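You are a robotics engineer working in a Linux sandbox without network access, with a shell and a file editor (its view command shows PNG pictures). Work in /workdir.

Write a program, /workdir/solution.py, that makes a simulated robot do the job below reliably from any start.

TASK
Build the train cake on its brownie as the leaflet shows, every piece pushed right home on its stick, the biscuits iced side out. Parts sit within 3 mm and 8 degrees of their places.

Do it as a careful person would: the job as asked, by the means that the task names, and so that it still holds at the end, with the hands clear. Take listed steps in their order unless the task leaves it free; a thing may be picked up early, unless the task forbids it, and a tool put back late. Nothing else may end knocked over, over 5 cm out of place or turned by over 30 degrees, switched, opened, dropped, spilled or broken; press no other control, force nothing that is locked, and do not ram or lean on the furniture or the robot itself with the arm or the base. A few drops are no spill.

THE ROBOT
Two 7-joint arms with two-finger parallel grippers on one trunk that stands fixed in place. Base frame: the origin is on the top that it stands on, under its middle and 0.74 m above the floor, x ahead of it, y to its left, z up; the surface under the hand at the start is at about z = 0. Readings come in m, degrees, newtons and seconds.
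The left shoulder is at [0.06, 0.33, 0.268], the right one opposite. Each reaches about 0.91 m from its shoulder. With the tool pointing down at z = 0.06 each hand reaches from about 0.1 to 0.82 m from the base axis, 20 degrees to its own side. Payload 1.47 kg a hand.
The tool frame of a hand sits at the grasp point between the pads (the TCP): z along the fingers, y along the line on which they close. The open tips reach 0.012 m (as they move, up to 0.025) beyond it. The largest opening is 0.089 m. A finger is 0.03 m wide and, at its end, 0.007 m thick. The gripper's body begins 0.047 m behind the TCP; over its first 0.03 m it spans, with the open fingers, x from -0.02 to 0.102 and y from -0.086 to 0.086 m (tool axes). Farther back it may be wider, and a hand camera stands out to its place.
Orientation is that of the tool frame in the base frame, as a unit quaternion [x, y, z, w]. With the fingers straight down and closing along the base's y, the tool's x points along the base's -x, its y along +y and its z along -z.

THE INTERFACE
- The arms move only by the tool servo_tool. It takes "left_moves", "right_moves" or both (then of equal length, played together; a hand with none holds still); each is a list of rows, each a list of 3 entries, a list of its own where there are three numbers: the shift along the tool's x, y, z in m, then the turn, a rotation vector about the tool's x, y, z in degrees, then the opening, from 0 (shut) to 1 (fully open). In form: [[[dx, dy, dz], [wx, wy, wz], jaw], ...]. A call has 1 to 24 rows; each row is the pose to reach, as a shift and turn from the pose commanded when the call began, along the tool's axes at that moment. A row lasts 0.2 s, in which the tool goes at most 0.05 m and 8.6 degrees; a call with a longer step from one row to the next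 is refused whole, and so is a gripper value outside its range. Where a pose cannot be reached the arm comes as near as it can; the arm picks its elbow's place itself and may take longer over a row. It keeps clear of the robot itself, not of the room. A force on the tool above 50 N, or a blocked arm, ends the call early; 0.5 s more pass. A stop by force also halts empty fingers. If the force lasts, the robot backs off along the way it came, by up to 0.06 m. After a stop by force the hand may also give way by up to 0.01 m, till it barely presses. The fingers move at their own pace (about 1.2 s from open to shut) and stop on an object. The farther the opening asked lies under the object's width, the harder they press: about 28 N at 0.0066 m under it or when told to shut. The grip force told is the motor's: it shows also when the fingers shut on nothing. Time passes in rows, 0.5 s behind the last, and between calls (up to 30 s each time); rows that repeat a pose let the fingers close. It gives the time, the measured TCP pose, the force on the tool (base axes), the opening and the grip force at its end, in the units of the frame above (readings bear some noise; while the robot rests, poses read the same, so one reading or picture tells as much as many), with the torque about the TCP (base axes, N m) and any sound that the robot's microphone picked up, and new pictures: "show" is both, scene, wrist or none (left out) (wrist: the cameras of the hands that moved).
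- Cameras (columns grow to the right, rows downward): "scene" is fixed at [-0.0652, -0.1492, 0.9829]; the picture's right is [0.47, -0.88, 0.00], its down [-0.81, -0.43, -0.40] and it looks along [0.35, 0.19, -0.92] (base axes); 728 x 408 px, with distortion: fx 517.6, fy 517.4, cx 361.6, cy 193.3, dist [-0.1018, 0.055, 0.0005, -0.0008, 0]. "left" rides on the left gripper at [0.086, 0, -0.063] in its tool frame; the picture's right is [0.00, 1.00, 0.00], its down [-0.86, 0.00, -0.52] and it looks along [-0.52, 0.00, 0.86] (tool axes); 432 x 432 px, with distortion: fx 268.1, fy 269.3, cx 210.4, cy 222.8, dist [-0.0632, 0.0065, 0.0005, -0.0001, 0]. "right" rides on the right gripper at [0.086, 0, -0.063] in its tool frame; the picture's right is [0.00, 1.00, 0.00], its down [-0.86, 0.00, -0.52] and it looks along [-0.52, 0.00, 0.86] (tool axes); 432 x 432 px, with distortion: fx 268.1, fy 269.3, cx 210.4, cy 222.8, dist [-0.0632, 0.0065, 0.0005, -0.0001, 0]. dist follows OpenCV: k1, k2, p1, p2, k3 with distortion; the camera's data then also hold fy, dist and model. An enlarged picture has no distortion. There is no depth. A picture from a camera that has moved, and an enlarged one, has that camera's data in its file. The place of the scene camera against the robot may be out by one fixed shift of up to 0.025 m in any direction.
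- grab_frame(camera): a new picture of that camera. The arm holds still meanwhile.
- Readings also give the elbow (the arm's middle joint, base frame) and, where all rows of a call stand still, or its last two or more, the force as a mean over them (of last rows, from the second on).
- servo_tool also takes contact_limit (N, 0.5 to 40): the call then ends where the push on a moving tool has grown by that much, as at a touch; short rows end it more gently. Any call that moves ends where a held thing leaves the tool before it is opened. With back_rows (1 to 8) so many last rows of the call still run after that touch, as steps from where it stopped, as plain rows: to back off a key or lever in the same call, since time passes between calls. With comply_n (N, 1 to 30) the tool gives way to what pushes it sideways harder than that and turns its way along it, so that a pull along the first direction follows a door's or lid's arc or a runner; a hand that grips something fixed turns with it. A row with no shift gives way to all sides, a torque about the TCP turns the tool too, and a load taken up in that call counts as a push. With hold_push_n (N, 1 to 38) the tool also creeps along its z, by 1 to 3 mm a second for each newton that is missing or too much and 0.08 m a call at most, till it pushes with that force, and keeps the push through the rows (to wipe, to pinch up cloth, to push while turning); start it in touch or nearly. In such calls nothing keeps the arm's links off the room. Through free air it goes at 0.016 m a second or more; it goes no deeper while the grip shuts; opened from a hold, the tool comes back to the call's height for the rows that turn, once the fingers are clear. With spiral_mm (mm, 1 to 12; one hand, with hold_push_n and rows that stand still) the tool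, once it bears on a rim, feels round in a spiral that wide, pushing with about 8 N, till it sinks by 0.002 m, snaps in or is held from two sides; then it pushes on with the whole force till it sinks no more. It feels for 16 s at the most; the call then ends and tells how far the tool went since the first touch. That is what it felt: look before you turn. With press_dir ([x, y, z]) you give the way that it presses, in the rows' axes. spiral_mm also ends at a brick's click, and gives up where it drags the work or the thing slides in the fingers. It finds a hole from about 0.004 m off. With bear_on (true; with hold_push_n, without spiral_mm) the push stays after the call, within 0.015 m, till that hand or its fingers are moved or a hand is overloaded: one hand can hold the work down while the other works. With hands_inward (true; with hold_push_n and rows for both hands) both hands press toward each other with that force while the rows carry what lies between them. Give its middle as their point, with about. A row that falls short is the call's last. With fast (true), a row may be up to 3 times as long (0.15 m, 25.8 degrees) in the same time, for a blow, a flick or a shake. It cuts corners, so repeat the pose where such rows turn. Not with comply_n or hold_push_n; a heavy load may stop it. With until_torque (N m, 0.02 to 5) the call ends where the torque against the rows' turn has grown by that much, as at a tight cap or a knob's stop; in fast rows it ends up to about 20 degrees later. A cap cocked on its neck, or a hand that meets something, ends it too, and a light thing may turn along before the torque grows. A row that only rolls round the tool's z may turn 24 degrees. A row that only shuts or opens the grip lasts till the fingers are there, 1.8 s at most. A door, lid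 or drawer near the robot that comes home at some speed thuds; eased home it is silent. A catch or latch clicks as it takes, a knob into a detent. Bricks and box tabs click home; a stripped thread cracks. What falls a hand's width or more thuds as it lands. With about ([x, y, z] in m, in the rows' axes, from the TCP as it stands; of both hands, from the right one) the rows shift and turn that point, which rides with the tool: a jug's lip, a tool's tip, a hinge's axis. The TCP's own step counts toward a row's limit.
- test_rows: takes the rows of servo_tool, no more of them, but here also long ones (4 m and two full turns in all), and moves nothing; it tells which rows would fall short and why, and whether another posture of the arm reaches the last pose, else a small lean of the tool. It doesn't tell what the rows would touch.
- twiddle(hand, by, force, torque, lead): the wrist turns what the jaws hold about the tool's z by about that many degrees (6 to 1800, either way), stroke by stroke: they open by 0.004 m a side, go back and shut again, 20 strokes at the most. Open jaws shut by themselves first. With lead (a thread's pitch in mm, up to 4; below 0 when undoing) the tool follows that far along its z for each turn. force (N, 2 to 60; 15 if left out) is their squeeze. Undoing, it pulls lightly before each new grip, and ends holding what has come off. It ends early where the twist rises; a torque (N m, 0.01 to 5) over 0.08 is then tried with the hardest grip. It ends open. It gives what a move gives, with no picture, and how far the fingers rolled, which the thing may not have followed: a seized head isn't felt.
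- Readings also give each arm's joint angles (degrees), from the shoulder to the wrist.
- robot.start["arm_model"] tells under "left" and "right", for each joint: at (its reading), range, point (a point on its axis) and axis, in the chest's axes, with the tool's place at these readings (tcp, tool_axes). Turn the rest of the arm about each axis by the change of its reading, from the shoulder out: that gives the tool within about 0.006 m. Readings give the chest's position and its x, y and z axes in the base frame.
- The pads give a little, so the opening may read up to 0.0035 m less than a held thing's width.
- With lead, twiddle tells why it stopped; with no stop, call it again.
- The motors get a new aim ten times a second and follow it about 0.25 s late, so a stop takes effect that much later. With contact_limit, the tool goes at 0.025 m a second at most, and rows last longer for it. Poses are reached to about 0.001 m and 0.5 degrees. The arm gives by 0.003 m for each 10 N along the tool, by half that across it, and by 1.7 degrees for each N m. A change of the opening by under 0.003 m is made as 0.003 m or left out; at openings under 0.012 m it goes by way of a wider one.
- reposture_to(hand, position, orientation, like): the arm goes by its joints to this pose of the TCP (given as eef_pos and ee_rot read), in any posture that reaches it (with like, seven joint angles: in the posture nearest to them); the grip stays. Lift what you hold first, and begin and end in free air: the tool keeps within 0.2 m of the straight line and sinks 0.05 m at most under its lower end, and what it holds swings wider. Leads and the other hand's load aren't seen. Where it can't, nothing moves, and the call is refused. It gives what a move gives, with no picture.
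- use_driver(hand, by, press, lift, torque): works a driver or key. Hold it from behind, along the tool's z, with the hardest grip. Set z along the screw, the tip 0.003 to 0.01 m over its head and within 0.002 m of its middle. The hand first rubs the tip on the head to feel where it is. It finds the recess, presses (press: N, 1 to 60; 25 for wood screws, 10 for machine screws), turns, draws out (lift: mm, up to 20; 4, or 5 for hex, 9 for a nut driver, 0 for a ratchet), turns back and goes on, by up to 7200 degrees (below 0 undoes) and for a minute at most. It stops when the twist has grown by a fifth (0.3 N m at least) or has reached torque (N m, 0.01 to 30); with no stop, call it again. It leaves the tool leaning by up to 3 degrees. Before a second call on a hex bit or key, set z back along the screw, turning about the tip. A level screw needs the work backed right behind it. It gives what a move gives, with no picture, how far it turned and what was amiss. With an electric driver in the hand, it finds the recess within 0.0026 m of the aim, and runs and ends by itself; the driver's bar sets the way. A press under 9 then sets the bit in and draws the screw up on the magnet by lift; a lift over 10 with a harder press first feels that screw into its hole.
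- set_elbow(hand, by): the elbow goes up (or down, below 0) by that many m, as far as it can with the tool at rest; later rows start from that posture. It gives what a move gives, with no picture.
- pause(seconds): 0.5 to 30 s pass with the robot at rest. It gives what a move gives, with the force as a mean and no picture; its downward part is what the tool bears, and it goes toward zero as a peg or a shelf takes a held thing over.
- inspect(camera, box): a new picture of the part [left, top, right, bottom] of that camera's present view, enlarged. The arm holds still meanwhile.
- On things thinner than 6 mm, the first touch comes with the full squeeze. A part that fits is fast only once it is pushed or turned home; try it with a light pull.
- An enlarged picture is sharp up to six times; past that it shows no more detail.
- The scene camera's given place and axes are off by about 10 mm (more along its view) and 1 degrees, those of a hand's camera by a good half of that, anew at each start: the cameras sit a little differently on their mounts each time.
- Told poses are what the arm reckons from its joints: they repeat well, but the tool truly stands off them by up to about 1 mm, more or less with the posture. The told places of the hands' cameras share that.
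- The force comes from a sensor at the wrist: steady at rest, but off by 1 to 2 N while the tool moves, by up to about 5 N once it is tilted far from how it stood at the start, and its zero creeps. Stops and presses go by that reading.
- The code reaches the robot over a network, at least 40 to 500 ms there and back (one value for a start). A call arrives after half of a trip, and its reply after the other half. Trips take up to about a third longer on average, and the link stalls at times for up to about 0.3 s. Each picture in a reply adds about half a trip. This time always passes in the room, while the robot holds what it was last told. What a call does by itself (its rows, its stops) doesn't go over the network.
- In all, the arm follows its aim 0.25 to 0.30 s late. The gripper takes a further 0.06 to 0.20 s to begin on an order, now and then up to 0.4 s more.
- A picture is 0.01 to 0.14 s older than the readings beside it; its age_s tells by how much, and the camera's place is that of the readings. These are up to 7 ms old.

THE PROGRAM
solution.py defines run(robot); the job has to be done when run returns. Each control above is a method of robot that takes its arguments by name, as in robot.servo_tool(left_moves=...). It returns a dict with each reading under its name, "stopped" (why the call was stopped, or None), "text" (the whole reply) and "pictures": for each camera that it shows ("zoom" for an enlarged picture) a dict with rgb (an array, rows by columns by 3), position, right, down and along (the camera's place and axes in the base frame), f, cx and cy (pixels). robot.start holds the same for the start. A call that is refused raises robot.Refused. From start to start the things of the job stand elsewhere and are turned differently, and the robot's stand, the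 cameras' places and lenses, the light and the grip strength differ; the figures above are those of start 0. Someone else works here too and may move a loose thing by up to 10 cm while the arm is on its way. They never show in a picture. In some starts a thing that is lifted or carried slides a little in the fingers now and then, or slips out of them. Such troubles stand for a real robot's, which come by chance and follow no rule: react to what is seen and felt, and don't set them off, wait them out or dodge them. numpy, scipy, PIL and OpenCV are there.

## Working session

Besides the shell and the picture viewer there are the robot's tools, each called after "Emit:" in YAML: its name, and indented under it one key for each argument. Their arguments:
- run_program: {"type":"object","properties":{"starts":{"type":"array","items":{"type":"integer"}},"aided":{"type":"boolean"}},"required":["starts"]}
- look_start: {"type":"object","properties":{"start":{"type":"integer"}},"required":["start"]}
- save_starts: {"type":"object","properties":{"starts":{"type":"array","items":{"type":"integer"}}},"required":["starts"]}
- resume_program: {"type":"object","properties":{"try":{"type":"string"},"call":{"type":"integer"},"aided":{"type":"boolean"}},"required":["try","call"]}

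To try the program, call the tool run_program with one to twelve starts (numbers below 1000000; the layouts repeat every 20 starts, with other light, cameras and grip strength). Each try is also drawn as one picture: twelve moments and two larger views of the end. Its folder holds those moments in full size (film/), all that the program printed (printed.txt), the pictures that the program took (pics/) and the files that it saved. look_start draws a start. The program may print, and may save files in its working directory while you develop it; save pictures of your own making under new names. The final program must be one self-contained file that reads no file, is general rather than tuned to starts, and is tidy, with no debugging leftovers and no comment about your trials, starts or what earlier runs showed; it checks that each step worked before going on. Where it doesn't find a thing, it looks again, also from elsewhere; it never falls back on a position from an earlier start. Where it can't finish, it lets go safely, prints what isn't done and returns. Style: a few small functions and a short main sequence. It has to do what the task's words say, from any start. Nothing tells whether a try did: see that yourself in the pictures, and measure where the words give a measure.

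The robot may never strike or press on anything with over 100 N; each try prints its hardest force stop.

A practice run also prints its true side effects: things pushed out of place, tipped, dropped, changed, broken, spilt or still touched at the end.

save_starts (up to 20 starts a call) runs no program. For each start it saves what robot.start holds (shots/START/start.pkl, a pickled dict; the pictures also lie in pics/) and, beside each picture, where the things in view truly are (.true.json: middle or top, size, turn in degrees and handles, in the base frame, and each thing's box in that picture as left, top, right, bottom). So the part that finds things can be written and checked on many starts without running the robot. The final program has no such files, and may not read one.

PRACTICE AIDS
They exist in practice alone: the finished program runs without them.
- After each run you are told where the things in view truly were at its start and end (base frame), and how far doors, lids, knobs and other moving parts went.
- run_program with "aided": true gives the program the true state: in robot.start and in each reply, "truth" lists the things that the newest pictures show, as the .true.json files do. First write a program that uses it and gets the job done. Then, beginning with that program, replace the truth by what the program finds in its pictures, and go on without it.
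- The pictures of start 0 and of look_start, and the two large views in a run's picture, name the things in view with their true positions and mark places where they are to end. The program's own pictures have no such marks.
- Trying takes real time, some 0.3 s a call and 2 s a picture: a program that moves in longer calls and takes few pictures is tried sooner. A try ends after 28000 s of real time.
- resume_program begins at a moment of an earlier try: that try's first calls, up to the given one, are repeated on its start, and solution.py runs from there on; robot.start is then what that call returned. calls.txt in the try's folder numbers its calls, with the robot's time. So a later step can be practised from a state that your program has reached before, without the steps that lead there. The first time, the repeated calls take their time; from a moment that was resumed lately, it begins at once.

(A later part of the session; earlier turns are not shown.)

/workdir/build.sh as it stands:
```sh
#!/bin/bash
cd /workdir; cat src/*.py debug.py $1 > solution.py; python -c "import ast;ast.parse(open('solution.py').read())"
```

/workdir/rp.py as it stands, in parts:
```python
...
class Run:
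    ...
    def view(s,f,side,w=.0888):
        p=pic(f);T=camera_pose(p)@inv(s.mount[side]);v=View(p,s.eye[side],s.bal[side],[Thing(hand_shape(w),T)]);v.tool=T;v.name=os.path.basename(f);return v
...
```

Emit:
run_program:
  starts: [11,12,13,14,15,16,17,18,19,45,46,49]

```text
start 11: the program crashed; ended at 198 s after 69 calls; force stops 0; side effects: tc small0 is still touched; picture: runs/025_start11/film.png
truly, at the start (base frame, m): brownie chassis middle [0.25, 0.064, 0.069], turned -91.0 degrees; small biscuit wheel middle [0.195, 0.23, 0.037], turned -90.0 degrees; large biscuit wheel middle [0.195, 0.315, 0.043], turned -90.0 degrees; ring sweet middle [0.195, 0.395, 0.035], turned -90.0 degrees; small biscuit wheel middle [0.189, -0.09, 0.037], turned -87.0 degrees; large biscuit wheel middle [0.193, -0.175, 0.043], turned -87.0 degrees; ring sweet middle [0.196, -0.255, 0.035], turned -87.0 degrees; swiss roll boiler middle [0.282, 0.255, 0.033], turned -113.0 degrees; chocolate biscuit middle [0.271, -0.251, 0.04], turned -87.0 degrees; cake cab middle [0.272, -0.078, 0.042], turned 74.0 degrees; chocolate roof middle [0.338, -0.173, 0.019], turned 3.0 degrees; wafer funnel middle [0.411, 0.27, 0.013], turned -95.0 degrees; gumdrop dome middle [0.268, -0.174, 0.028], turned -30.0 degrees; train cake leaflet middle [0.55, 0.072, 0.133], turned -90.0 degrees; second train cake board middle [0.272, -0.171, 0.016], turned -87.0 degrees; first train cake board middle [0.275, 0.315, 0.016], turned -90.0 degrees
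truly, at the end (base frame, m): brownie chassis middle [0.25, 0.064, 0.069], turned -91.0 degrees; small biscuit wheel middle [0.206, 0.129, 0.064], turned 179.0 degrees; large biscuit wheel middle [0.195, 0.315, 0.043], turned -90.0 degrees; ring sweet middle [0.195, 0.395, 0.035], turned -90.0 degrees; small biscuit wheel middle [0.189, -0.09, 0.037], turned -87.0 degrees; large biscuit wheel middle [0.193, -0.175, 0.043], turned -87.0 degrees; ring sweet middle [0.196, -0.255, 0.035], turned -87.0 degrees; swiss roll boiler middle [0.282, 0.255, 0.033], turned -113.0 degrees; chocolate biscuit middle [0.271, -0.251, 0.04], turned -87.0 degrees; cake cab middle [0.272, -0.078, 0.042], turned 74.0 degrees; chocolate roof middle [0.338, -0.173, 0.019], turned 3.0 degrees; wafer funnel middle [0.411, 0.27, 0.013], turned -95.0 degrees; gumdrop dome middle [0.268, -0.174, 0.028], turned -30.0 degrees; first train cake board middle [0.275, 0.315, 0.016], turned -90.0 degrees; second train cake board middle [0.272, -0.171, 0.016], turned -87.0 degrees; train cake leaflet middle [0.55, 0.072, 0.133], turned -90.0 degrees
Traceback (most recent call last):
  File "solution.py", line 1583, in run
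    mount(scene, pieces[todo[0]], todo[0])
    ~~~~~^^^^^^^^^^^^^^^^^^^^^^^^^^^^^^^^^
  File "solution.py", line 1542, in mount
    bring(scene, piece, step)
    ~~~~~^^^^^^^^^^^^^^^^^^^^
  File "solution.py", line 1528, in bring
    return push_on(scene, plan.arm, step)
  File "solution.py", line 1454, in push_on
    seat, short = line_up(scene, arm, step)
                  ~~~~~~~^^^^^^^^^^^^^^^^^^
  File "solution.py", line 1417, in line_up
    if not sight_base(scene, base, [arm.look(base)]):
           ~~~~~~~~~~^^^^^^^^^^^^^^^^^^^^^^^^^^^^^^^
  File "solution.py", line 1396, in sight_base
    dump(views[0], [found], scene.others(base))
    ~~~~^^^^^^^^^^^^^^^^^^^^^^^^^^^^^^^^^^^^^^^
  File "solution.py", line 1626, in dump
    _D[_N[0]] = dict(told=view.told, T=view.T, f=view.f, hand=[(h.T, h.shape.boxes[0][0][1] * 2) for h in view.hand], things=[tag(t) for t in things], others=[tag(t) for t in others], eye=inv(view.told) @ view.T, balance=view.balance)
                                                                     ~~~~~~~~~~~~~^^^
IndexError: list index out of range

start 12: the program crashed; ended at 184 s after 67 calls; force stops 0; side effects: tc small0 is still touched; picture: runs/025_start12/film.png
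truly, at the start (base frame, m): brownie chassis middle [0.275, -0.077, 0.069], turned -102.0 degrees; small biscuit wheel middle [0.197, -0.245, 0.037], turned -91.0 degrees; large biscuit wheel middle [0.196, -0.33, 0.043], turned -91.0 degrees; ring sweet middle [0.195, -0.41, 0.035], turned -91.0 degrees; swiss roll boiler middle [0.378, 0.09, 0.033], turned 98.0 degrees; chocolate biscuit middle [0.27, -0.411, 0.04], turned -91.0 degrees; cake cab middle [0.337, -0.252, 0.042], turned -91.0 degrees; chocolate roof middle [0.381, -0.349, 0.019], turned -3.0 degrees; gumdrop dome middle [0.27, -0.255, 0.028], turned 173.0 degrees; train cake leaflet middle [0.555, -0.075, 0.133], turned -90.0 degrees; first train cake board middle [0.275, 0.165, 0.016], turned -90.0 degrees; second train cake board middle [0.276, -0.331, 0.016], turned -91.0 degrees
truly, at the end (base frame, m): brownie chassis middle [0.275, -0.077, 0.069], turned -102.0 degrees; small biscuit wheel middle [0.243, -0.005, 0.074], turned 168.0 degrees; large biscuit wheel middle [0.195, 0.165, 0.043], turned -90.0 degrees; ring sweet middle [0.195, 0.245, 0.035], turned -90.0 degrees; small biscuit wheel middle [0.197, -0.245, 0.037], turned -91.0 degrees; large biscuit wheel middle [0.196, -0.33, 0.043], turned -91.0 degrees; ring sweet middle [0.195, -0.41, 0.035], turned -91.0 degrees; swiss roll boiler middle [0.378, 0.09, 0.033], turned 98.0 degrees; chocolate biscuit middle [0.27, -0.411, 0.04], turned -91.0 degrees; cake cab middle [0.337, -0.252, 0.042], turned -91.0 degrees; chocolate roof middle [0.381, -0.349, 0.019], turned -3.0 degrees; wafer funnel middle [0.27, 0.148, 0.019], turned 28.0 degrees; gumdrop dome middle [0.27, -0.255, 0.028], turned 173.0 degrees; first train cake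 board middle [0.275, 0.165, 0.016], turned -90.0 degrees; train cake leaflet middle [0.555, -0.075, 0.133], turned -90.0 degrees; second train cake board middle [0.276, -0.331, 0.016], turned -91.0 degrees
Traceback (most recent call last):
  File "solution.py", line 1583, in run
    mount(scene, pieces[todo[0]], todo[0])
    ~~~~~^^^^^^^^^^^^^^^^^^^^^^^^^^^^^^^^^
  File "solution.py", line 1542, in mount
    bring(scene, piece, step)
    ~~~~~^^^^^^^^^^^^^^^^^^^^
  File "solution.py", line 1528, in bring
    return push_on(scene, plan.arm, step)
  File "solution.py", line 1454, in push_on
    seat, short = line_up(scene, arm, step)
                  ~~~~~~~^^^^^^^^^^^^^^^^^^
  File "solution.py", line 1417, in line_up
    if not sight_base(scene, base, [arm.look(base)]):
           ~~~~~~~~~~^^^^^^^^^^^^^^^^^^^^^^^^^^^^^^^
  File "solution.py", line 1396, in sight_base
    dump(views[0], [found], scene.others(base))
    ~~~~^^^^^^^^^^^^^^^^^^^^^^^^^^^^^^^^^^^^^^^
  File "solution.py", line 1626, in dump
    _D[_N[0]] = dict(told=view.told, T=view.T, f=view.f, hand=[(h.T, h.shape.boxes[0][0][1] * 2) for h in view.hand], things=[tag(t) for t in things], others=[tag(t) for t in others], eye=inv(view.told) @ view.T, balance=view.balance)
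                                                                     ~~~~~~~~~~~~~^^^
IndexError: list index out of range

start 13: the program crashed; ended at 201 s after 91 calls; force stops 0; side effects: tc small0 is still touched; picture: runs/025_start13/film.png
truly, at the start (base frame, m): brownie chassis middle [0.262, 0.024, 0.069], turned -92.0 degrees; small biscuit wheel middle [0.184, 0.183, 0.037], turned -93.0 degrees; large biscuit wheel middle [0.188, 0.268, 0.043], turned -93.0 degrees; ring sweet middle [0.191, 0.348, 0.035], turned -93.0 degrees; small biscuit wheel middle [0.207, -0.14, 0.037], turned -86.0 degrees; large biscuit wheel middle [0.212, -0.225, 0.043], turned -86.0 degrees; ring sweet middle [0.217, -0.305, 0.035], turned -86.0 degrees; swiss roll boiler middle [0.292, 0.254, 0.033], turned 91.0 degrees; chocolate biscuit middle [0.292, -0.3, 0.04], turned -86.0 degrees; cake cab middle [0.27, -0.232, 0.042], turned 81.0 degrees; chocolate roof middle [0.345, -0.188, 0.019], turned 102.0 degrees; wafer funnel middle [0.396, 0.35, 0.013], turned -102.0 degrees; gumdrop dome middle [0.328, -0.289, 0.028], turned -10.0 degrees; train cake leaflet middle [0.536, 0.04, 0.133], turned -90.0 degrees; second train cake board middle [0.292, -0.22, 0.016], turned -86.0 degrees
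truly, at the end (base frame, m): brownie chassis middle [0.262, 0.024, 0.069], turned -92.0 degrees; small biscuit wheel middle [0.218, 0.091, 0.064], turned 178.0 degrees; large biscuit wheel middle [0.188, 0.268, 0.043], turned -93.0 degrees; ring sweet middle [0.191, 0.348, 0.035], turned -93.0 degrees; small biscuit wheel middle [0.207, -0.14, 0.037], turned -86.0 degrees; large biscuit wheel middle [0.212, -0.225, 0.043], turned -86.0 degrees; ring sweet middle [0.217, -0.305, 0.035], turned -86.0 degrees; swiss roll boiler middle [0.292, 0.254, 0.033], turned 91.0 degrees; chocolate biscuit middle [0.292, -0.3, 0.04], turned -86.0 degrees; cake cab middle [0.27, -0.232, 0.042], turned 81.0 degrees; chocolate roof middle [0.345, -0.188, 0.019], turned 102.0 degrees; wafer funnel middle [0.396, 0.35, 0.013], turned -102.0 degrees; gumdrop dome middle [0.328, -0.289, 0.028], turned -10.0 degrees; first train cake board middle [0.268, 0.264, 0.016], turned -93.0 degrees; train cake leaflet middle [0.536, 0.04, 0.133], turned -90.0 degrees; second train cake board middle [0.292, -0.22, 0.016], turned -86.0 degrees
Traceback (most recent call last):
  File "solution.py", line 1583, in run
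    mount(scene, pieces[todo[0]], todo[0])
    ~~~~~^^^^^^^^^^^^^^^^^^^^^^^^^^^^^^^^^
  File "solution.py", line 1542, in mount
    bring(scene, piece, step)
    ~~~~~^^^^^^^^^^^^^^^^^^^^
  File "solution.py", line 1528, in bring
    return push_on(scene, plan.arm, step)
  File "solution.py", line 1454, in push_on
    seat, short = line_up(scene, arm, step)
                  ~~~~~~~^^^^^^^^^^^^^^^^^^
  File "solution.py", line 1417, in line_up
    if not sight_base(scene, base, [arm.look(base)]):
           ~~~~~~~~~~^^^^^^^^^^^^^^^^^^^^^^^^^^^^^^^
  File "solution.py", line 1396, in sight_base
    dump(views[0], [found], scene.others(base))
    ~~~~^^^^^^^^^^^^^^^^^^^^^^^^^^^^^^^^^^^^^^^
  File "solution.py", line 1626, in dump
    _D[_N[0]] = dict(told=view.told, T=view.T, f=view.f, hand=[(h.T, h.shape.boxes[0][0][1] * 2) for h in view.hand], things=[tag(t) for t in things], others=[tag(t) for t in others], eye=inv(view.told) @ view.T, balance=view.balance)
                                                                     ~~~~~~~~~~~~~^^^
IndexError: list index out of range

start 14: the program crashed; ended at 180 s after 69 calls; force stops 0; side effects: tc small0 is still touched; picture: runs/025_start14/film.png
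truly, at the start (base frame, m): brownie chassis middle [0.27, 0.025, 0.069], turned -90.0 degrees; small biscuit wheel middle [0.199, 0.185, 0.037], turned -94.0 degrees; large biscuit wheel middle [0.204, 0.269, 0.043], turned -94.0 degrees; ring sweet middle [0.209, 0.349, 0.035], turned -94.0 degrees; small biscuit wheel middle [0.199, -0.134, 0.037], turned -91.0 degrees; large biscuit wheel middle [0.198, -0.219, 0.043], turned -91.0 degrees; ring sweet middle [0.197, -0.299, 0.035], turned -91.0 degrees; swiss roll boiler middle [0.362, 0.151, 0.033], turned 84.0 degrees; chocolate biscuit middle [0.272, -0.3, 0.04], turned -91.0 degrees; cake cab middle [0.36, -0.176, 0.042], turned -88.0 degrees; chocolate roof middle [0.26, -0.117, 0.019], turned 95.0 degrees; wafer funnel middle [0.276, 0.265, 0.019], turned 172.0 degrees; gumdrop dome middle [0.388, -0.215, 0.019], turned 1.0 degrees; train cake leaflet middle [0.547, -0.004, 0.133], turned -89.0 degrees; second train cake board middle [0.278, -0.22, 0.016], turned -91.0 degrees; first train cake board middle [0.284, 0.264, 0.016], turned -94.0 degrees
truly, at the end (base frame, m): brownie chassis middle [0.27, 0.025, 0.069], turned -90.0 degrees; small biscuit wheel middle [0.224, 0.09, 0.064], turned -180.0 degrees; large biscuit wheel middle [0.204, 0.269, 0.043], turned -94.0 degrees; ring sweet middle [0.209, 0.349, 0.035], turned -94.0 degrees; small biscuit wheel middle [0.199, -0.134, 0.037], turned -91.0 degrees; large biscuit wheel middle [0.198, -0.219, 0.043], turned -91.0 degrees; ring sweet middle [0.197, -0.299, 0.035], turned -91.0 degrees; swiss roll boiler middle [0.362, 0.151, 0.033], turned 84.0 degrees; chocolate biscuit middle [0.272, -0.3, 0.04], turned -91.0 degrees; cake cab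 middle [0.36, -0.176, 0.042], turned -88.0 degrees; chocolate roof middle [0.26, -0.117, 0.019], turned 95.0 degrees; wafer funnel middle [0.276, 0.265, 0.019], turned 172.0 degrees; gumdrop dome middle [0.388, -0.215, 0.019], turned 1.0 degrees; first train cake board middle [0.284, 0.264, 0.016], turned -94.0 degrees; train cake leaflet middle [0.547, -0.004, 0.133], turned -89.0 degrees; second train cake board middle [0.278, -0.22, 0.016], turned -91.0 degrees
Traceback (most recent call last):
  File "solution.py", line 1583, in run
    mount(scene, pieces[todo[0]], todo[0])
    ~~~~~^^^^^^^^^^^^^^^^^^^^^^^^^^^^^^^^^
  File "solution.py", line 1542, in mount
    bring(scene, piece, step)
    ~~~~~^^^^^^^^^^^^^^^^^^^^
  File "solution.py", line 1528, in bring
    return push_on(scene, plan.arm, step)
  File "solution.py", line 1454, in push_on
    seat, short = line_up(scene, arm, step)
                  ~~~~~~~^^^^^^^^^^^^^^^^^^
  File "solution.py", line 1417, in line_up
    if not sight_base(scene, base, [arm.look(base)]):
           ~~~~~~~~~~^^^^^^^^^^^^^^^^^^^^^^^^^^^^^^^
  File "solution.py", line 1396, in sight_base
    dump(views[0], [found], scene.others(base))
    ~~~~^^^^^^^^^^^^^^^^^^^^^^^^^^^^^^^^^^^^^^^
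  File "solution.py", line 1626, in dump
    _D[_N[0]] = dict(told=view.told, T=view.T, f=view.f, hand=[(h.T, h.shape.boxes[0][0][1] * 2) for h in view.hand], things=[tag(t) for t in things], others=[tag(t) for t in others], eye=inv(view.told) @ view.T, balance=view.balance)
                                                                     ~~~~~~~~~~~~~^^^
IndexError: list index out of range

start 15: the program crashed; ended at 298 s after 130 calls; force stops 0; side effects: tc small0 is still touched; picture: runs/025_start15/film.png
truly, at the start (base frame, m): brownie chassis middle [0.255, 0.093, 0.069], turned -88.0 degrees; small biscuit wheel middle [0.195, 0.23, 0.037], turned -90.0 degrees; large biscuit wheel middle [0.195, 0.315, 0.043], turned -90.0 degrees; ring sweet middle [0.195, 0.395, 0.035], turned -90.0 degrees; small biscuit wheel middle [0.201, -0.087, 0.037], turned -86.0 degrees; large biscuit wheel middle [0.207, -0.172, 0.043], turned -86.0 degrees; ring sweet middle [0.213, -0.252, 0.035], turned -86.0 degrees; swiss roll boiler middle [0.286, 0.311, 0.033], turned -88.0 degrees; chocolate biscuit middle [0.288, -0.247, 0.04], turned -86.0 degrees; cake cab middle [0.279, -0.053, 0.042], turned 126.0 degrees; chocolate roof middle [0.382, -0.184, 0.019], turned 24.0 degrees; wafer funnel middle [0.28, 0.379, 0.019], turned 77.0 degrees; gumdrop dome middle [0.272, -0.195, 0.028], turned 82.0 degrees; train cake leaflet middle [0.535, 0.093, 0.133], turned -93.0 degrees; first train cake board middle [0.275, 0.315, 0.016], turned -90.0 degrees; second train cake board middle [0.287, -0.166, 0.016], turned -86.0 degrees
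truly, at the end (base frame, m): brownie chassis middle [0.255, 0.093, 0.069], turned -88.0 degrees; small biscuit wheel middle [0.207, 0.157, 0.065], turned -179.0 degrees; large biscuit wheel middle [0.195, 0.315, 0.043], turned -90.0 degrees; ring sweet middle [0.195, 0.395, 0.035], turned -90.0 degrees; small biscuit wheel middle [0.201, -0.087, 0.037], turned -86.0 degrees; large biscuit wheel middle [0.207, -0.172, 0.043], turned -86.0 degrees; ring sweet middle [0.213, -0.252, 0.035], turned -86.0 degrees; swiss roll boiler middle [0.286, 0.311, 0.033], turned -88.0 degrees; cake cab middle [0.279, -0.053, 0.042], turned 126.0 degrees; chocolate roof middle [0.382, -0.184, 0.019], turned 24.0 degrees; wafer funnel middle [0.28, 0.379, 0.019], turned 77.0 degrees; first train cake board middle [0.275, 0.315, 0.016], turned -90.0 degrees; train cake leaflet middle [0.535, 0.093, 0.133], turned -93.0 degrees; second train cake board middle [0.287, -0.166, 0.016], turned -86.0 degrees
Traceback (most recent call last):
  File "solution.py", line 1583, in run
    mount(scene, pieces[todo[0]], todo[0])
    ~~~~~^^^^^^^^^^^^^^^^^^^^^^^^^^^^^^^^^
  File "solution.py", line 1542, in mount
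    bring(scene, piece, step)
    ~~~~~^^^^^^^^^^^^^^^^^^^^
  File "solution.py", line 1528, in bring
    return push_on(scene, plan.arm, step)
  File "solution.py", line 1454, in push_on
    seat, short = line_up(scene, arm, step)
                  ~~~~~~~^^^^^^^^^^^^^^^^^^
  File "solution.py", line 1417, in line_up
    if not sight_base(scene, base, [arm.look(base)]):
           ~~~~~~~~~~^^^^^^^^^^^^^^^^^^^^^^^^^^^^^^^
  File "solution.py", line 1396, in sight_base
    dump(views[0], [found], scene.others(base))
    ~~~~^^^^^^^^^^^^^^^^^^^^^^^^^^^^^^^^^^^^^^^
  File "solution.py", line 1626, in dump
    _D[_N[0]] = dict(told=view.told, T=view.T, f=view.f, hand=[(h.T, h.shape.boxes[0][0][1] * 2) for h in view.hand], things=[tag(t) for t in things], others=[tag(t) for t in others], eye=inv(view.told) @ view.T, balance=view.balance)
                                                                     ~~~~~~~~~~~~~^^^
IndexError: list index out of range

start 16: the program crashed; ended at 161 s after 67 calls; force stops 0; side effects: tc small0 is still touched; picture: runs/025_start16/film.png
truly, at the start (base frame, m): brownie chassis middle [0.271, -0.018, 0.069], turned -86.0 degrees; small biscuit wheel middle [0.209, 0.131, 0.037], turned -85.0 degrees; large biscuit wheel middle [0.202, 0.215, 0.043], turned -85.0 degrees; ring sweet middle [0.195, 0.295, 0.035], turned -85.0 degrees; small biscuit wheel middle [0.202, -0.177, 0.037], turned -96.0 degrees; large biscuit wheel middle [0.193, -0.262, 0.043], turned -96.0 degrees; swiss roll boiler middle [0.367, 0.144, 0.033], turned -9.0 degrees; chocolate biscuit middle [0.259, -0.349, 0.04], turned -96.0 degrees; cake cab middle [0.351, -0.171, 0.042], turned 79.0 degrees; chocolate roof middle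 [0.337, -0.283, 0.019], turned -6.0 degrees; wafer funnel middle [0.289, 0.239, 0.019], turned -115.0 degrees; gumdrop dome middle [0.264, -0.196, 0.028], turned -62.0 degrees; train cake leaflet middle [0.532, -0.041, 0.133], turned -94.0 degrees; first train cake board middle [0.282, 0.222, 0.016], turned -85.0 degrees; second train cake board middle [0.272, -0.27, 0.016], turned -96.0 degrees
truly, at the end (base frame, m): brownie chassis middle [0.271, -0.018, 0.069], turned -86.0 degrees; small biscuit wheel middle [0.22, 0.04, 0.065], turned -176.0 degrees; large biscuit wheel middle [0.202, 0.215, 0.043], turned -85.0 degrees; ring sweet middle [0.195, 0.295, 0.035], turned -85.0 degrees; small biscuit wheel middle [0.202, -0.177, 0.037], turned -96.0 degrees; large biscuit wheel middle [0.193, -0.262, 0.043], turned -96.0 degrees; ring sweet middle [0.184, -0.341, 0.035], turned -96.0 degrees; swiss roll boiler middle [0.367, 0.144, 0.033], turned -9.0 degrees; chocolate biscuit middle [0.259, -0.349, 0.04], turned -96.0 degrees; cake cab middle [0.351, -0.171, 0.042], turned 79.0 degrees; chocolate roof middle [0.337, -0.283, 0.019], turned -6.0 degrees; wafer funnel middle [0.289, 0.239, 0.019], turned -115.0 degrees; gumdrop dome middle [0.264, -0.196, 0.028], turned -62.0 degrees; first train cake board middle [0.282, 0.222, 0.016], turned -85.0 degrees; train cake leaflet middle [0.532, -0.041, 0.133], turned -94.0 degrees; second train cake board middle [0.272, -0.27, 0.016], turned -96.0 degrees
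Traceback (most recent call last):
  File "solution.py", line 1583, in run
    mount(scene, pieces[todo[0]], todo[0])
    ~~~~~^^^^^^^^^^^^^^^^^^^^^^^^^^^^^^^^^
  File "solution.py", line 1542, in mount
    bring(scene, piece, step)
    ~~~~~^^^^^^^^^^^^^^^^^^^^
  File "solution.py", line 1528, in bring
    return push_on(scene, plan.arm, step)
  File "solution.py", line 1454, in push_on
    seat, short = line_up(scene, arm, step)
                  ~~~~~~~^^^^^^^^^^^^^^^^^^
  File "solution.py", line 1417, in line_up
    if not sight_base(scene, base, [arm.look(base)]):
           ~~~~~~~~~~^^^^^^^^^^^^^^^^^^^^^^^^^^^^^^^
  File "solution.py", line 1396, in sight_base
    dump(views[0], [found], scene.others(base))
    ~~~~^^^^^^^^^^^^^^^^^^^^^^^^^^^^^^^^^^^^^^^
  File "solution.py", line 1626, in dump
    _D[_N[0]] = dict(told=view.told, T=view.T, f=view.f, hand=[(h.T, h.shape.boxes[0][0][1] * 2) for h in view.hand], things=[tag(t) for t in things], others=[tag(t) for t in others], eye=inv(view.told) @ view.T, balance=view.balance)
                                                                     ~~~~~~~~~~~~~^^^
IndexError: list index out of range

start 17: the program crashed; ended at 183 s after 68 calls; force stops 0; side effects: tc small0 is still touched; picture: runs/025_start17/film.png
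truly, at the start (base frame, m): brownie chassis middle [0.313, -0.026, 0.069], turned -85.0 degrees; small biscuit wheel middle [0.229, 0.132, 0.037], turned -91.0 degrees; large biscuit wheel middle [0.231, 0.217, 0.043], turned -91.0 degrees; small biscuit wheel middle [0.223, -0.2, 0.037], turned -81.0 degrees; large biscuit wheel middle [0.235, -0.284, 0.043], turned -81.0 degrees; ring sweet middle [0.247, -0.363, 0.035], turned -81.0 degrees; swiss roll boiler middle [0.315, 0.229, 0.033], turned -102.0 degrees; chocolate biscuit middle [0.321, -0.352, 0.04], turned -81.0 degrees; cake cab middle [0.41, -0.161, 0.042], turned 171.0 degrees; chocolate roof middle [0.326, -0.27, 0.019], turned 17.0 degrees; wafer funnel middle [0.418, 0.152, 0.017], turned 96.0 degrees; gumdrop dome middle [0.49, -0.299, 0.011], turned 156.0 degrees; train cake leaflet middle [0.587, -0.049, 0.133], turned -85.0 degrees; second train cake board middle [0.314, -0.272, 0.016], turned -81.0 degrees; first train cake board middle [0.311, 0.216, 0.016], turned -91.0 degrees
truly, at the end (base frame, m): brownie chassis middle [0.313, -0.026, 0.069], turned -85.0 degrees; small biscuit wheel middle [0.261, 0.033, 0.065], turned -175.0 degrees; large biscuit wheel middle [0.231, 0.217, 0.043], turned -91.0 degrees; ring sweet middle [0.232, 0.297, 0.035], turned -91.0 degrees; small biscuit wheel middle [0.223, -0.2, 0.037], turned -81.0 degrees; large biscuit wheel middle [0.235, -0.284, 0.043], turned -81.0 degrees; ring sweet middle [0.247, -0.363, 0.035], turned -81.0 degrees; swiss roll boiler middle [0.315, 0.229, 0.033], turned -102.0 degrees; chocolate biscuit middle [0.321, -0.352, 0.04], turned -81.0 degrees; cake cab middle [0.41, -0.161, 0.042], turned 171.0 degrees; chocolate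 roof middle [0.326, -0.27, 0.019], turned 17.0 degrees; wafer funnel middle [0.418, 0.151, 0.017], turned 96.0 degrees; gumdrop dome middle [0.49, -0.299, 0.011], turned 156.0 degrees; first train cake board middle [0.311, 0.216, 0.016], turned -91.0 degrees; train cake leaflet middle [0.587, -0.049, 0.133], turned -85.0 degrees; second train cake board middle [0.314, -0.272, 0.016], turned -81.0 degrees
Traceback (most recent call last):
  File "solution.py", line 1583, in run
    mount(scene, pieces[todo[0]], todo[0])
    ~~~~~^^^^^^^^^^^^^^^^^^^^^^^^^^^^^^^^^
  File "solution.py", line 1542, in mount
    bring(scene, piece, step)
    ~~~~~^^^^^^^^^^^^^^^^^^^^
  File "solution.py", line 1528, in bring
    return push_on(scene, plan.arm, step)
  File "solution.py", line 1454, in push_on
    seat, short = line_up(scene, arm, step)
                  ~~~~~~~^^^^^^^^^^^^^^^^^^
  File "solution.py", line 1417, in line_up
    if not sight_base(scene, base, [arm.look(base)]):
           ~~~~~~~~~~^^^^^^^^^^^^^^^^^^^^^^^^^^^^^^^
  File "solution.py", line 1396, in sight_base
    dump(views[0], [found], scene.others(base))
    ~~~~^^^^^^^^^^^^^^^^^^^^^^^^^^^^^^^^^^^^^^^
  File "solution.py", line 1626, in dump
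    _D[_N[0]] = dict(told=view.told, T=view.T, f=view.f, hand=[(h.T, h.shape.boxes[0][0][1] * 2) for h in view.hand], things=[tag(t) for t in things], others=[tag(t) for t in others], eye=inv(view.told) @ view.T, balance=view.balance)
                                                                     ~~~~~~~~~~~~~^^^
IndexError: list index out of range

start 18: the program crashed; ended at 173 s after 67 calls; force stops 0; side effects: tc small0 is still touched; picture: runs/025_start18/film.png
truly, at the start (base frame, m): brownie chassis middle [0.335, -0.12, 0.069], turned -86.0 degrees; small biscuit wheel middle [0.245, 0.03, 0.037], turned -90.0 degrees; large biscuit wheel middle [0.245, 0.115, 0.043], turned -90.0 degrees; ring sweet middle [0.245, 0.195, 0.035], turned -90.0 degrees; small biscuit wheel middle [0.25, -0.281, 0.037], turned -86.0 degrees; large biscuit wheel middle [0.257, -0.365, 0.043], turned -86.0 degrees; ring sweet middle [0.263, -0.445, 0.035], turned -86.0 degrees; swiss roll boiler middle [0.391, 0.087, 0.033], turned -109.0 degrees; chocolate biscuit middle [0.337, -0.44, 0.04], turned -86.0 degrees; cake cab middle [0.318, -0.327, 0.042], turned -89.0 degrees; chocolate roof middle [0.405, -0.316, 0.019], turned -67.0 degrees; wafer funnel middle [0.294, 0.216, 0.019], turned 3.0 degrees; gumdrop dome middle [0.405, -0.387, 0.028], turned 155.0 degrees; train cake leaflet middle [0.585, -0.148, 0.133], turned -91.0 degrees; first train cake board middle [0.325, 0.115, 0.016], turned -90.0 degrees; second train cake board middle [0.336, -0.36, 0.016], turned -86.0 degrees
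truly, at the end (base frame, m): brownie chassis middle [0.335, -0.12, 0.069], turned -86.0 degrees; small biscuit wheel middle [0.285, -0.06, 0.065], turned -176.0 degrees; large biscuit wheel middle [0.245, 0.115, 0.043], turned -90.0 degrees; ring sweet middle [0.245, 0.195, 0.035], turned -90.0 degrees; small biscuit wheel middle [0.25, -0.281, 0.037], turned -86.0 degrees; large biscuit wheel middle [0.257, -0.365, 0.043], turned -86.0 degrees; ring sweet middle [0.263, -0.445, 0.035], turned -86.0 degrees; swiss roll boiler middle [0.391, 0.087, 0.033], turned -109.0 degrees; chocolate biscuit middle [0.337, -0.44, 0.04], turned -86.0 degrees; cake cab middle [0.318, -0.327, 0.042], turned -89.0 degrees; chocolate roof middle [0.405, -0.316, 0.019], turned -67.0 degrees; wafer funnel middle [0.294, 0.216, 0.019], turned 3.0 degrees; gumdrop dome middle [0.405, -0.387, 0.028], turned 155.0 degrees; first train cake board middle [0.325, 0.115, 0.016], turned -90.0 degrees; train cake leaflet middle [0.585, -0.148, 0.133], turned -91.0 degrees; second train cake board middle [0.336, -0.36, 0.016], turned -86.0 degrees
Traceback (most recent call last):
  File "solution.py", line 1583, in run
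    mount(scene, pieces[todo[0]], todo[0])
    ~~~~~^^^^^^^^^^^^^^^^^^^^^^^^^^^^^^^^^
  File "solution.py", line 1542, in mount
    bring(scene, piece, step)
    ~~~~~^^^^^^^^^^^^^^^^^^^^
  File "solution.py", line 1528, in bring
    return push_on(scene, plan.arm, step)
  File "solution.py", line 1454, in push_on
    seat, short = line_up(scene, arm, step)
                  ~~~~~~~^^^^^^^^^^^^^^^^^^
  File "solution.py", line 1417, in line_up
    if not sight_base(scene, base, [arm.look(base)]):
           ~~~~~~~~~~^^^^^^^^^^^^^^^^^^^^^^^^^^^^^^^
  File "solution.py", line 1396, in sight_base
    dump(views[0], [found], scene.others(base))
    ~~~~^^^^^^^^^^^^^^^^^^^^^^^^^^^^^^^^^^^^^^^
  File "solution.py", line 1626, in dump
    _D[_N[0]] = dict(told=view.told, T=view.T, f=view.f, hand=[(h.T, h.shape.boxes[0][0][1] * 2) for h in view.hand], things=[tag(t) for t in things], others=[tag(t) for t in others], eye=inv(view.told) @ view.T, balance=view.balance)
                                                                     ~~~~~~~~~~~~~^^^
IndexError: list index out of range

start 19: the program crashed; ended at 194 s after 70 calls; force stops 0; side effects: tc small0 is still touched; picture: runs/025_start19/film.png
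truly, at the start (base frame, m): brownie chassis middle [0.325, 0.026, 0.069], turned -92.0 degrees; small biscuit wheel middle [0.25, 0.178, 0.037], turned -80.0 degrees; large biscuit wheel middle [0.236, 0.262, 0.043], turned -80.0 degrees; ring sweet middle [0.222, 0.341, 0.035], turned -80.0 degrees; small biscuit wheel middle [0.243, -0.127, 0.037], turned -89.0 degrees; large biscuit wheel middle [0.245, -0.212, 0.043], turned -89.0 degrees; ring sweet middle [0.246, -0.292, 0.035], turned -89.0 degrees; swiss roll boiler middle [0.339, 0.219, 0.033], turned 144.0 degrees; chocolate biscuit middle [0.321, -0.29, 0.04], turned -89.0 degrees; cake cab middle [0.301, -0.144, 0.042], turned 93.0 degrees; chocolate roof middle [0.39, -0.214, 0.019], turned 1.0 degrees; wafer funnel middle [0.44, 0.292, 0.013], turned -84.0 degrees; gumdrop dome middle [0.328, -0.229, 0.028], turned 2.0 degrees; second train cake board middle [0.325, -0.21, 0.016], turned -89.0 degrees; train cake leaflet middle [0.572, -0.01, 0.133], turned -89.0 degrees; first train cake board middle [0.315, 0.275, 0.016], turned -80.0 degrees
truly, at the end (base frame, m): brownie chassis middle [0.325, 0.026, 0.069], turned -92.0 degrees; small biscuit wheel middle [0.282, 0.091, 0.065], turned 177.0 degrees; large biscuit wheel middle [0.236, 0.262, 0.043], turned -80.0 degrees; ring sweet middle [0.222, 0.34, 0.035], turned -80.0 degrees; small biscuit wheel middle [0.243, -0.127, 0.037], turned -89.0 degrees; large biscuit wheel middle [0.245, -0.212, 0.043], turned -89.0 degrees; ring sweet middle [0.246, -0.292, 0.035], turned -89.0 degrees; swiss roll boiler middle [0.339, 0.219, 0.033], turned 144.0 degrees; chocolate biscuit middle [0.321, -0.29, 0.04], turned -89.0 degrees; cake cab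 middle [0.301, -0.144, 0.042], turned 93.0 degrees; chocolate roof middle [0.39, -0.214, 0.019], turned 1.0 degrees; wafer funnel middle [0.44, 0.292, 0.013], turned -84.0 degrees; gumdrop dome middle [0.328, -0.229, 0.028], turned 2.0 degrees; first train cake board middle [0.315, 0.275, 0.016], turned -80.0 degrees; train cake leaflet middle [0.572, -0.01, 0.133], turned -89.0 degrees; second train cake board middle [0.325, -0.21, 0.016], turned -89.0 degrees
Traceback (most recent call last):
  File "solution.py", line 1583, in run
    mount(scene, pieces[todo[0]], todo[0])
    ~~~~~^^^^^^^^^^^^^^^^^^^^^^^^^^^^^^^^^
  File "solution.py", line 1542, in mount
    bring(scene, piece, step)
    ~~~~~^^^^^^^^^^^^^^^^^^^^
  File "solution.py", line 1528, in bring
    return push_on(scene, plan.arm, step)
  File "solution.py", line 1454, in push_on
    seat, short = line_up(scene, arm, step)
                  ~~~~~~~^^^^^^^^^^^^^^^^^^
  File "solution.py", line 1417, in line_up
    if not sight_base(scene, base, [arm.look(base)]):
           ~~~~~~~~~~^^^^^^^^^^^^^^^^^^^^^^^^^^^^^^^
  File "solution.py", line 1396, in sight_base
    dump(views[0], [found], scene.others(base))
    ~~~~^^^^^^^^^^^^^^^^^^^^^^^^^^^^^^^^^^^^^^^
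  File "solution.py", line 1626, in dump
    _D[_N[0]] = dict(told=view.told, T=view.T, f=view.f, hand=[(h.T, h.shape.boxes[0][0][1] * 2) for h in view.hand], things=[tag(t) for t in things], others=[tag(t) for t in others], eye=inv(view.told) @ view.T, balance=view.balance)
                                                                     ~~~~~~~~~~~~~^^^
IndexError: list index out of range

start 45: the program crashed; ended at 340 s after 128 calls; force stops 0; side effects: tc small1 is still touched; picture: runs/025_start45/film.png
truly, at the start (base frame, m): brownie chassis middle [0.321, -0.004, 0.069], turned -91.0 degrees; small biscuit wheel middle [0.254, 0.136, 0.037], turned -84.0 degrees; large biscuit wheel middle [0.245, 0.22, 0.043], turned -84.0 degrees; ring sweet middle [0.236, 0.3, 0.035], turned -84.0 degrees; small biscuit wheel middle [0.245, -0.18, 0.037], turned -90.0 degrees; large biscuit wheel middle [0.245, -0.265, 0.043], turned -90.0 degrees; ring sweet middle [0.245, -0.345, 0.035], turned -90.0 degrees; swiss roll boiler middle [0.297, 0.236, 0.033], turned 14.0 degrees; chocolate biscuit middle [0.32, -0.345, 0.04], turned -90.0 degrees; cake cab middle [0.328, -0.184, 0.042], turned 116.0 degrees; chocolate roof middle [0.439, -0.151, 0.019], turned -167.0 degrees; wafer funnel middle [0.351, 0.138, 0.019], turned 66.0 degrees; gumdrop dome middle [0.507, -0.358, 0.011], turned 114.0 degrees; train cake leaflet middle [0.605, -0.025, 0.133], turned -90.0 degrees; second train cake board middle [0.325, -0.265, 0.016], turned -90.0 degrees; first train cake board middle [0.324, 0.229, 0.016], turned -84.0 degrees
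truly, at the end (base frame, m): brownie chassis middle [0.321, -0.004, 0.069], turned -91.0 degrees; small biscuit wheel middle [0.254, 0.136, 0.037], turned -84.0 degrees; large biscuit wheel middle [0.245, 0.22, 0.043], turned -84.0 degrees; ring sweet middle [0.236, 0.3, 0.035], turned -84.0 degrees; small biscuit wheel middle [0.275, 0.06, 0.064], turned 178.0 degrees; large biscuit wheel middle [0.245, -0.265, 0.043], turned -90.0 degrees; ring sweet middle [0.245, -0.345, 0.035], turned -90.0 degrees; swiss roll boiler middle [0.297, 0.236, 0.033], turned 14.0 degrees; chocolate biscuit middle [0.32, -0.345, 0.04], turned -90.0 degrees; cake cab middle [0.328, -0.184, 0.042], turned 116.0 degrees; chocolate roof middle [0.439, -0.151, 0.019], turned -167.0 degrees; wafer funnel middle [0.351, 0.138, 0.019], turned 66.0 degrees; gumdrop dome middle [0.507, -0.358, 0.011], turned 114.0 degrees; first train cake board middle [0.324, 0.229, 0.016], turned -84.0 degrees; train cake leaflet middle [0.605, -0.025, 0.133], turned -90.0 degrees; second train cake board middle [0.325, -0.265, 0.016], turned -90.0 degrees
Traceback (most recent call last):
  File "solution.py", line 1583, in run
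    mount(scene, pieces[todo[0]], todo[0])
    ~~~~~^^^^^^^^^^^^^^^^^^^^^^^^^^^^^^^^^
  File "solution.py", line 1542, in mount
    bring(scene, piece, step)
    ~~~~~^^^^^^^^^^^^^^^^^^^^
  File "solution.py", line 1528, in bring
    return push_on(scene, plan.arm, step)
  File "solution.py", line 1454, in push_on
    seat, short = line_up(scene, arm, step)
                  ~~~~~~~^^^^^^^^^^^^^^^^^^
  File "solution.py", line 1417, in line_up
    if not sight_base(scene, base, [arm.look(base)]):
           ~~~~~~~~~~^^^^^^^^^^^^^^^^^^^^^^^^^^^^^^^
  File "solution.py", line 1396, in sight_base
    dump(views[0], [found], scene.others(base))
    ~~~~^^^^^^^^^^^^^^^^^^^^^^^^^^^^^^^^^^^^^^^
  File "solution.py", line 1626, in dump
    _D[_N[0]] = dict(told=view.told, T=view.T, f=view.f, hand=[(h.T, h.shape.boxes[0][0][1] * 2) for h in view.hand], things=[tag(t) for t in things], others=[tag(t) for t in others], eye=inv(view.told) @ view.T, balance=view.balance)
                                                                     ~~~~~~~~~~~~~^^^
IndexError: list index out of range

start 46: the program crashed; ended at 174 s after 69 calls; force stops 0; side effects: tc small0 is still touched; picture: runs/025_start46/film.png
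truly, at the start (base frame, m): brownie chassis middle [0.253, 0.021, 0.069], turned -88.0 degrees; small biscuit wheel middle [0.194, 0.178, 0.037], turned -94.0 degrees; large biscuit wheel middle [0.2, 0.262, 0.043], turned -94.0 degrees; ring sweet middle [0.206, 0.342, 0.035], turned -94.0 degrees; small biscuit wheel middle [0.195, -0.13, 0.037], turned -90.0 degrees; large biscuit wheel middle [0.195, -0.215, 0.043], turned -90.0 degrees; ring sweet middle [0.195, -0.295, 0.035], turned -90.0 degrees; swiss roll boiler middle [0.382, 0.185, 0.033], turned -155.0 degrees; chocolate biscuit middle [0.27, -0.295, 0.04], turned -90.0 degrees; cake cab middle [0.285, -0.11, 0.042], turned 162.0 degrees; chocolate roof middle [0.371, -0.232, 0.019], turned 100.0 degrees; wafer funnel middle [0.409, 0.314, 0.017], turned -123.0 degrees; gumdrop dome middle [0.386, -0.112, 0.028], turned -11.0 degrees; second train cake board middle [0.275, -0.215, 0.016], turned -90.0 degrees; train cake leaflet middle [0.547, 0.033, 0.133], turned -90.0 degrees; first train cake board middle [0.28, 0.257, 0.016], turned -94.0 degrees
truly, at the end (base frame, m): brownie chassis middle [0.253, 0.021, 0.069], turned -88.0 degrees; small biscuit wheel middle [0.206, 0.084, 0.065], turned -179.0 degrees; large biscuit wheel middle [0.2, 0.262, 0.043], turned -94.0 degrees; ring sweet middle [0.206, 0.342, 0.035], turned -94.0 degrees; small biscuit wheel middle [0.195, -0.13, 0.037], turned -90.0 degrees; large biscuit wheel middle [0.195, -0.215, 0.043], turned -90.0 degrees; ring sweet middle [0.195, -0.295, 0.035], turned -90.0 degrees; swiss roll boiler middle [0.382, 0.185, 0.033], turned -155.0 degrees; chocolate biscuit middle [0.27, -0.295, 0.04], turned -90.0 degrees; cake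 cab middle [0.285, -0.11, 0.042], turned 162.0 degrees; chocolate roof middle [0.371, -0.232, 0.019], turned 100.0 degrees; wafer funnel middle [0.409, 0.314, 0.017], turned -123.0 degrees; gumdrop dome middle [0.386, -0.112, 0.028], turned -11.0 degrees; first train cake board middle [0.28, 0.257, 0.016], turned -94.0 degrees; second train cake board middle [0.275, -0.215, 0.016], turned -90.0 degrees; train cake leaflet middle [0.547, 0.033, 0.133], turned -90.0 degrees
Traceback (most recent call last):
  File "solution.py", line 1583, in run
    mount(scene, pieces[todo[0]], todo[0])
    ~~~~~^^^^^^^^^^^^^^^^^^^^^^^^^^^^^^^^^
  File "solution.py", line 1542, in mount
    bring(scene, piece, step)
    ~~~~~^^^^^^^^^^^^^^^^^^^^
  File "solution.py", line 1528, in bring
    return push_on(scene, plan.arm, step)
  File "solution.py", line 1454, in push_on
    seat, short = line_up(scene, arm, step)
                  ~~~~~~~^^^^^^^^^^^^^^^^^^
  File "solution.py", line 1417, in line_up
    if not sight_base(scene, base, [arm.look(base)]):
           ~~~~~~~~~~^^^^^^^^^^^^^^^^^^^^^^^^^^^^^^^
  File "solution.py", line 1396, in sight_base
    dump(views[0], [found], scene.others(base))
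    ~~~~^^^^^^^^^^^^^^^^^^^^^^^^^^^^^^^^^^^^^^^
  File "solution.py", line 1626, in dump
    _D[_N[0]] = dict(told=view.told, T=view.T, f=view.f, hand=[(h.T, h.shape.boxes[0][0][1] * 2) for h in view.hand], things=[tag(t) for t in things], others=[tag(t) for t in others], eye=inv(view.told) @ view.T, balance=view.balance)
                                                                     ~~~~~~~~~~~~~^^^
IndexError: list index out of range

start 49: the program crashed; ended at 181 s after 69 calls; force stops 0; side effects: tc small0 is still touched; picture: runs/025_start49/film.png
truly, at the start (base frame, m): brownie chassis middle [0.26, 0.014, 0.069], turned -96.0 degrees; small biscuit wheel middle [0.194, 0.178, 0.037], turned -97.0 degrees; large biscuit wheel middle [0.204, 0.263, 0.043], turned -97.0 degrees; ring sweet middle [0.213, 0.342, 0.035], turned -97.0 degrees; small biscuit wheel middle [0.203, -0.137, 0.037], turned -96.0 degrees; large biscuit wheel middle [0.194, -0.222, 0.043], turned -96.0 degrees; ring sweet middle [0.185, -0.301, 0.035], turned -96.0 degrees; swiss roll boiler middle [0.371, 0.189, 0.033], turned 21.0 degrees; chocolate biscuit middle [0.26, -0.309, 0.04], turned -96.0 degrees; cake cab middle [0.259, -0.137, 0.042], turned 77.0 degrees; chocolate roof middle [0.381, -0.257, 0.019], turned -93.0 degrees; wafer funnel middle [0.302, 0.345, 0.019], turned -53.0 degrees; gumdrop dome middle [0.36, -0.135, 0.028], turned -9.0 degrees; train cake leaflet middle [0.539, 0.0, 0.133], turned -90.0 degrees; second train cake board middle [0.273, -0.23, 0.016], turned -96.0 degrees; first train cake board middle [0.283, 0.253, 0.016], turned -97.0 degrees
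truly, at the end (base frame, m): brownie chassis middle [0.26, 0.014, 0.069], turned -96.0 degrees; small biscuit wheel middle [0.219, 0.083, 0.065], turned 175.0 degrees; large biscuit wheel middle [0.204, 0.263, 0.043], turned -97.0 degrees; ring sweet middle [0.213, 0.342, 0.035], turned -97.0 degrees; small biscuit wheel middle [0.203, -0.137, 0.037], turned -96.0 degrees; large biscuit wheel middle [0.194, -0.222, 0.043], turned -96.0 degrees; ring sweet middle [0.185, -0.301, 0.035], turned -96.0 degrees; swiss roll boiler middle [0.371, 0.189, 0.033], turned 21.0 degrees; chocolate biscuit middle [0.26, -0.309, 0.04], turned -96.0 degrees; cake cab middle [0.259, -0.137, 0.042], turned 77.0 degrees; chocolate roof middle [0.381, -0.257, 0.019], turned -93.0 degrees; wafer funnel middle [0.302, 0.345, 0.019], turned -53.0 degrees; gumdrop dome middle [0.36, -0.135, 0.028], turned -9.0 degrees; first train cake board middle [0.283, 0.253, 0.016], turned -97.0 degrees; train cake leaflet middle [0.539, 0.0, 0.133], turned -90.0 degrees; second train cake board middle [0.273, -0.23, 0.016], turned -96.0 degrees
Traceback (most recent call last):
  File "solution.py", line 1583, in run
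    mount(scene, pieces[todo[0]], todo[0])
    ~~~~~^^^^^^^^^^^^^^^^^^^^^^^^^^^^^^^^^
  File "solution.py", line 1542, in mount
    bring(scene, piece, step)
    ~~~~~^^^^^^^^^^^^^^^^^^^^
  File "solution.py", line 1528, in bring
    return push_on(scene, plan.arm, step)
  File "solution.py", line 1454, in push_on
    seat, short = line_up(scene, arm, step)
                  ~~~~~~~^^^^^^^^^^^^^^^^^^
  File "solution.py", line 1417, in line_up
    if not sight_base(scene, base, [arm.look(base)]):
           ~~~~~~~~~~^^^^^^^^^^^^^^^^^^^^^^^^^^^^^^^
  File "solution.py", line 1396, in sight_base
    dump(views[0], [found], scene.others(base))
    ~~~~^^^^^^^^^^^^^^^^^^^^^^^^^^^^^^^^^^^^^^^
  File "solution.py", line 1626, in dump
    _D[_N[0]] = dict(told=view.told, T=view.T, f=view.f, hand=[(h.T, h.shape.boxes[0][0][1] * 2) for h in view.hand], things=[tag(t) for t in things], others=[tag(t) for t in others], eye=inv(view.told) @ view.T, balance=view.balance)
                                                                     ~~~~~~~~~~~~~^^^
IndexError: list index out of range
```

```bash
cd /workdir && python - <<'E'
s=open('debug.py').read()
s=s.replace("hand=[(h.T, h.shape.boxes[0][0][1] * 2) for h in view.hand]","hand=(view.hand[0].T, view.hand[0].shape.boxes[0][0][1] * 2), load=[tag(t) for t in view.hand[1:]]")
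s+='''
_run = run
def run(robot):
    try:
        _run(robot)
    except Exception:
        import traceback; print(traceback.format_exc(), file=_LOG, flush=True); print('CRASH, see log')
'''
open('debug.py','w').write(s)
E
./build.sh; python dg.py 025 6; grep found runs/025_start15/log.txt runs/025_start45/log.txt | cut -d: -f2
```

```text
025_start11  416 0

025_start12  409 1
   408|front right | in hand 0.89 3 @[10.2 -0.0 3.7] d<[0.5 -0.7 -8.7] [0.0 0.8 0.1]> 20.00
025_start13  457 5
   358|| found ring sweet 0.46 @[216.1 -305.7 32.7]
   394|front right | confirm ring sweet 0.39 @[192.2 349.1 36.9] d<[-0.4 -0.3 -0.3] [0.0 0.1 0.3]>
   406|front right | touched [-0.5 0.1 39.8] [-0.1 0.3 0.2]
   408|front right | TROUBLE the arm fell short
   429|front right | refused right <[175.2 184.8 50.8] az 177 lean 0 to 177>
025_start14  398 1
   360|front right | confirm ring sweet 0.36 @[210.3 350.4 36.4] d<[-0.0 -0.9 -0.6] [-0.1 -0.2 -0.6]>
025_start15  452 0

025_start16  369 0

025_start17  405 0

025_start18  419 0

025_start19  420 0

025_start45  526 1
   455|| found small wheel 0.38 @[387.4 321.5 20.2]
025_start46  385 0

025_start49  412 1
   374|front right | confirm ring sweet 0.40 @[214.0 343.6 36.5] d<[0.8 0.0 0.1] [-0.1 -0.4 -0.9]>
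 127 found large wheel 0.60 @[207.0 -171.1 42.6]
 158 found large wheel 0.57 @[195.0 316.4 44.3]
 173 found boiler 0.73 @[286.9 311.8 33.1]
 185 found cab 0.68 @[279.3 -52.2 41.3]
 209 found roof 0.72 @[381.8 -183.5 19.0]
 373 found funnel 0.70 @[280.8 380.3 19.1]
 377 found chocolate biscuit 0.70 @[287.6 -245.7 39.0]
 381 found small wheel 0.60 @[195.4 231.0 38.5]
 385 found small wheel 0.59 @[201.3 -86.4 37.2]
 389 found gumdrop 0.72 @[272.3 -194.2 27.2]
 392 found ring sweet 0.60 @[195.5 396.3 35.9]
 394 found ring sweet 0.59 @[213.3 -251.1 34.6]
 135 found large wheel 0.58 @[244.1 -264.9 43.1]
 211 found large wheel 0.50 @[255.4 134.5 30.5]
 225 found boiler 0.67 @[296.4 235.5 34.0]
 238 found cab 0.59 @[327.6 -184.4 42.1]
 262 found roof 0.69 @[438.6 -151.7 19.4]
 279 found funnel 0.67 @[351.3 137.7 18.5]
 292 found chocolate biscuit 0.58 @[318.6 -345.2 39.2]
 312 found small wheel 0.57 @[244.3 -179.9 36.4]
 455 found small wheel 0.38 @[387.4 321.5 20.2]
 457 found gumdrop 0.72 @[505.8 -358.2 9.7]
 460 found ring sweet 0.58 @[235.2 298.4 36.4]
 462 found ring sweet 0.57 @[244.2 -344.7 34.0]
```

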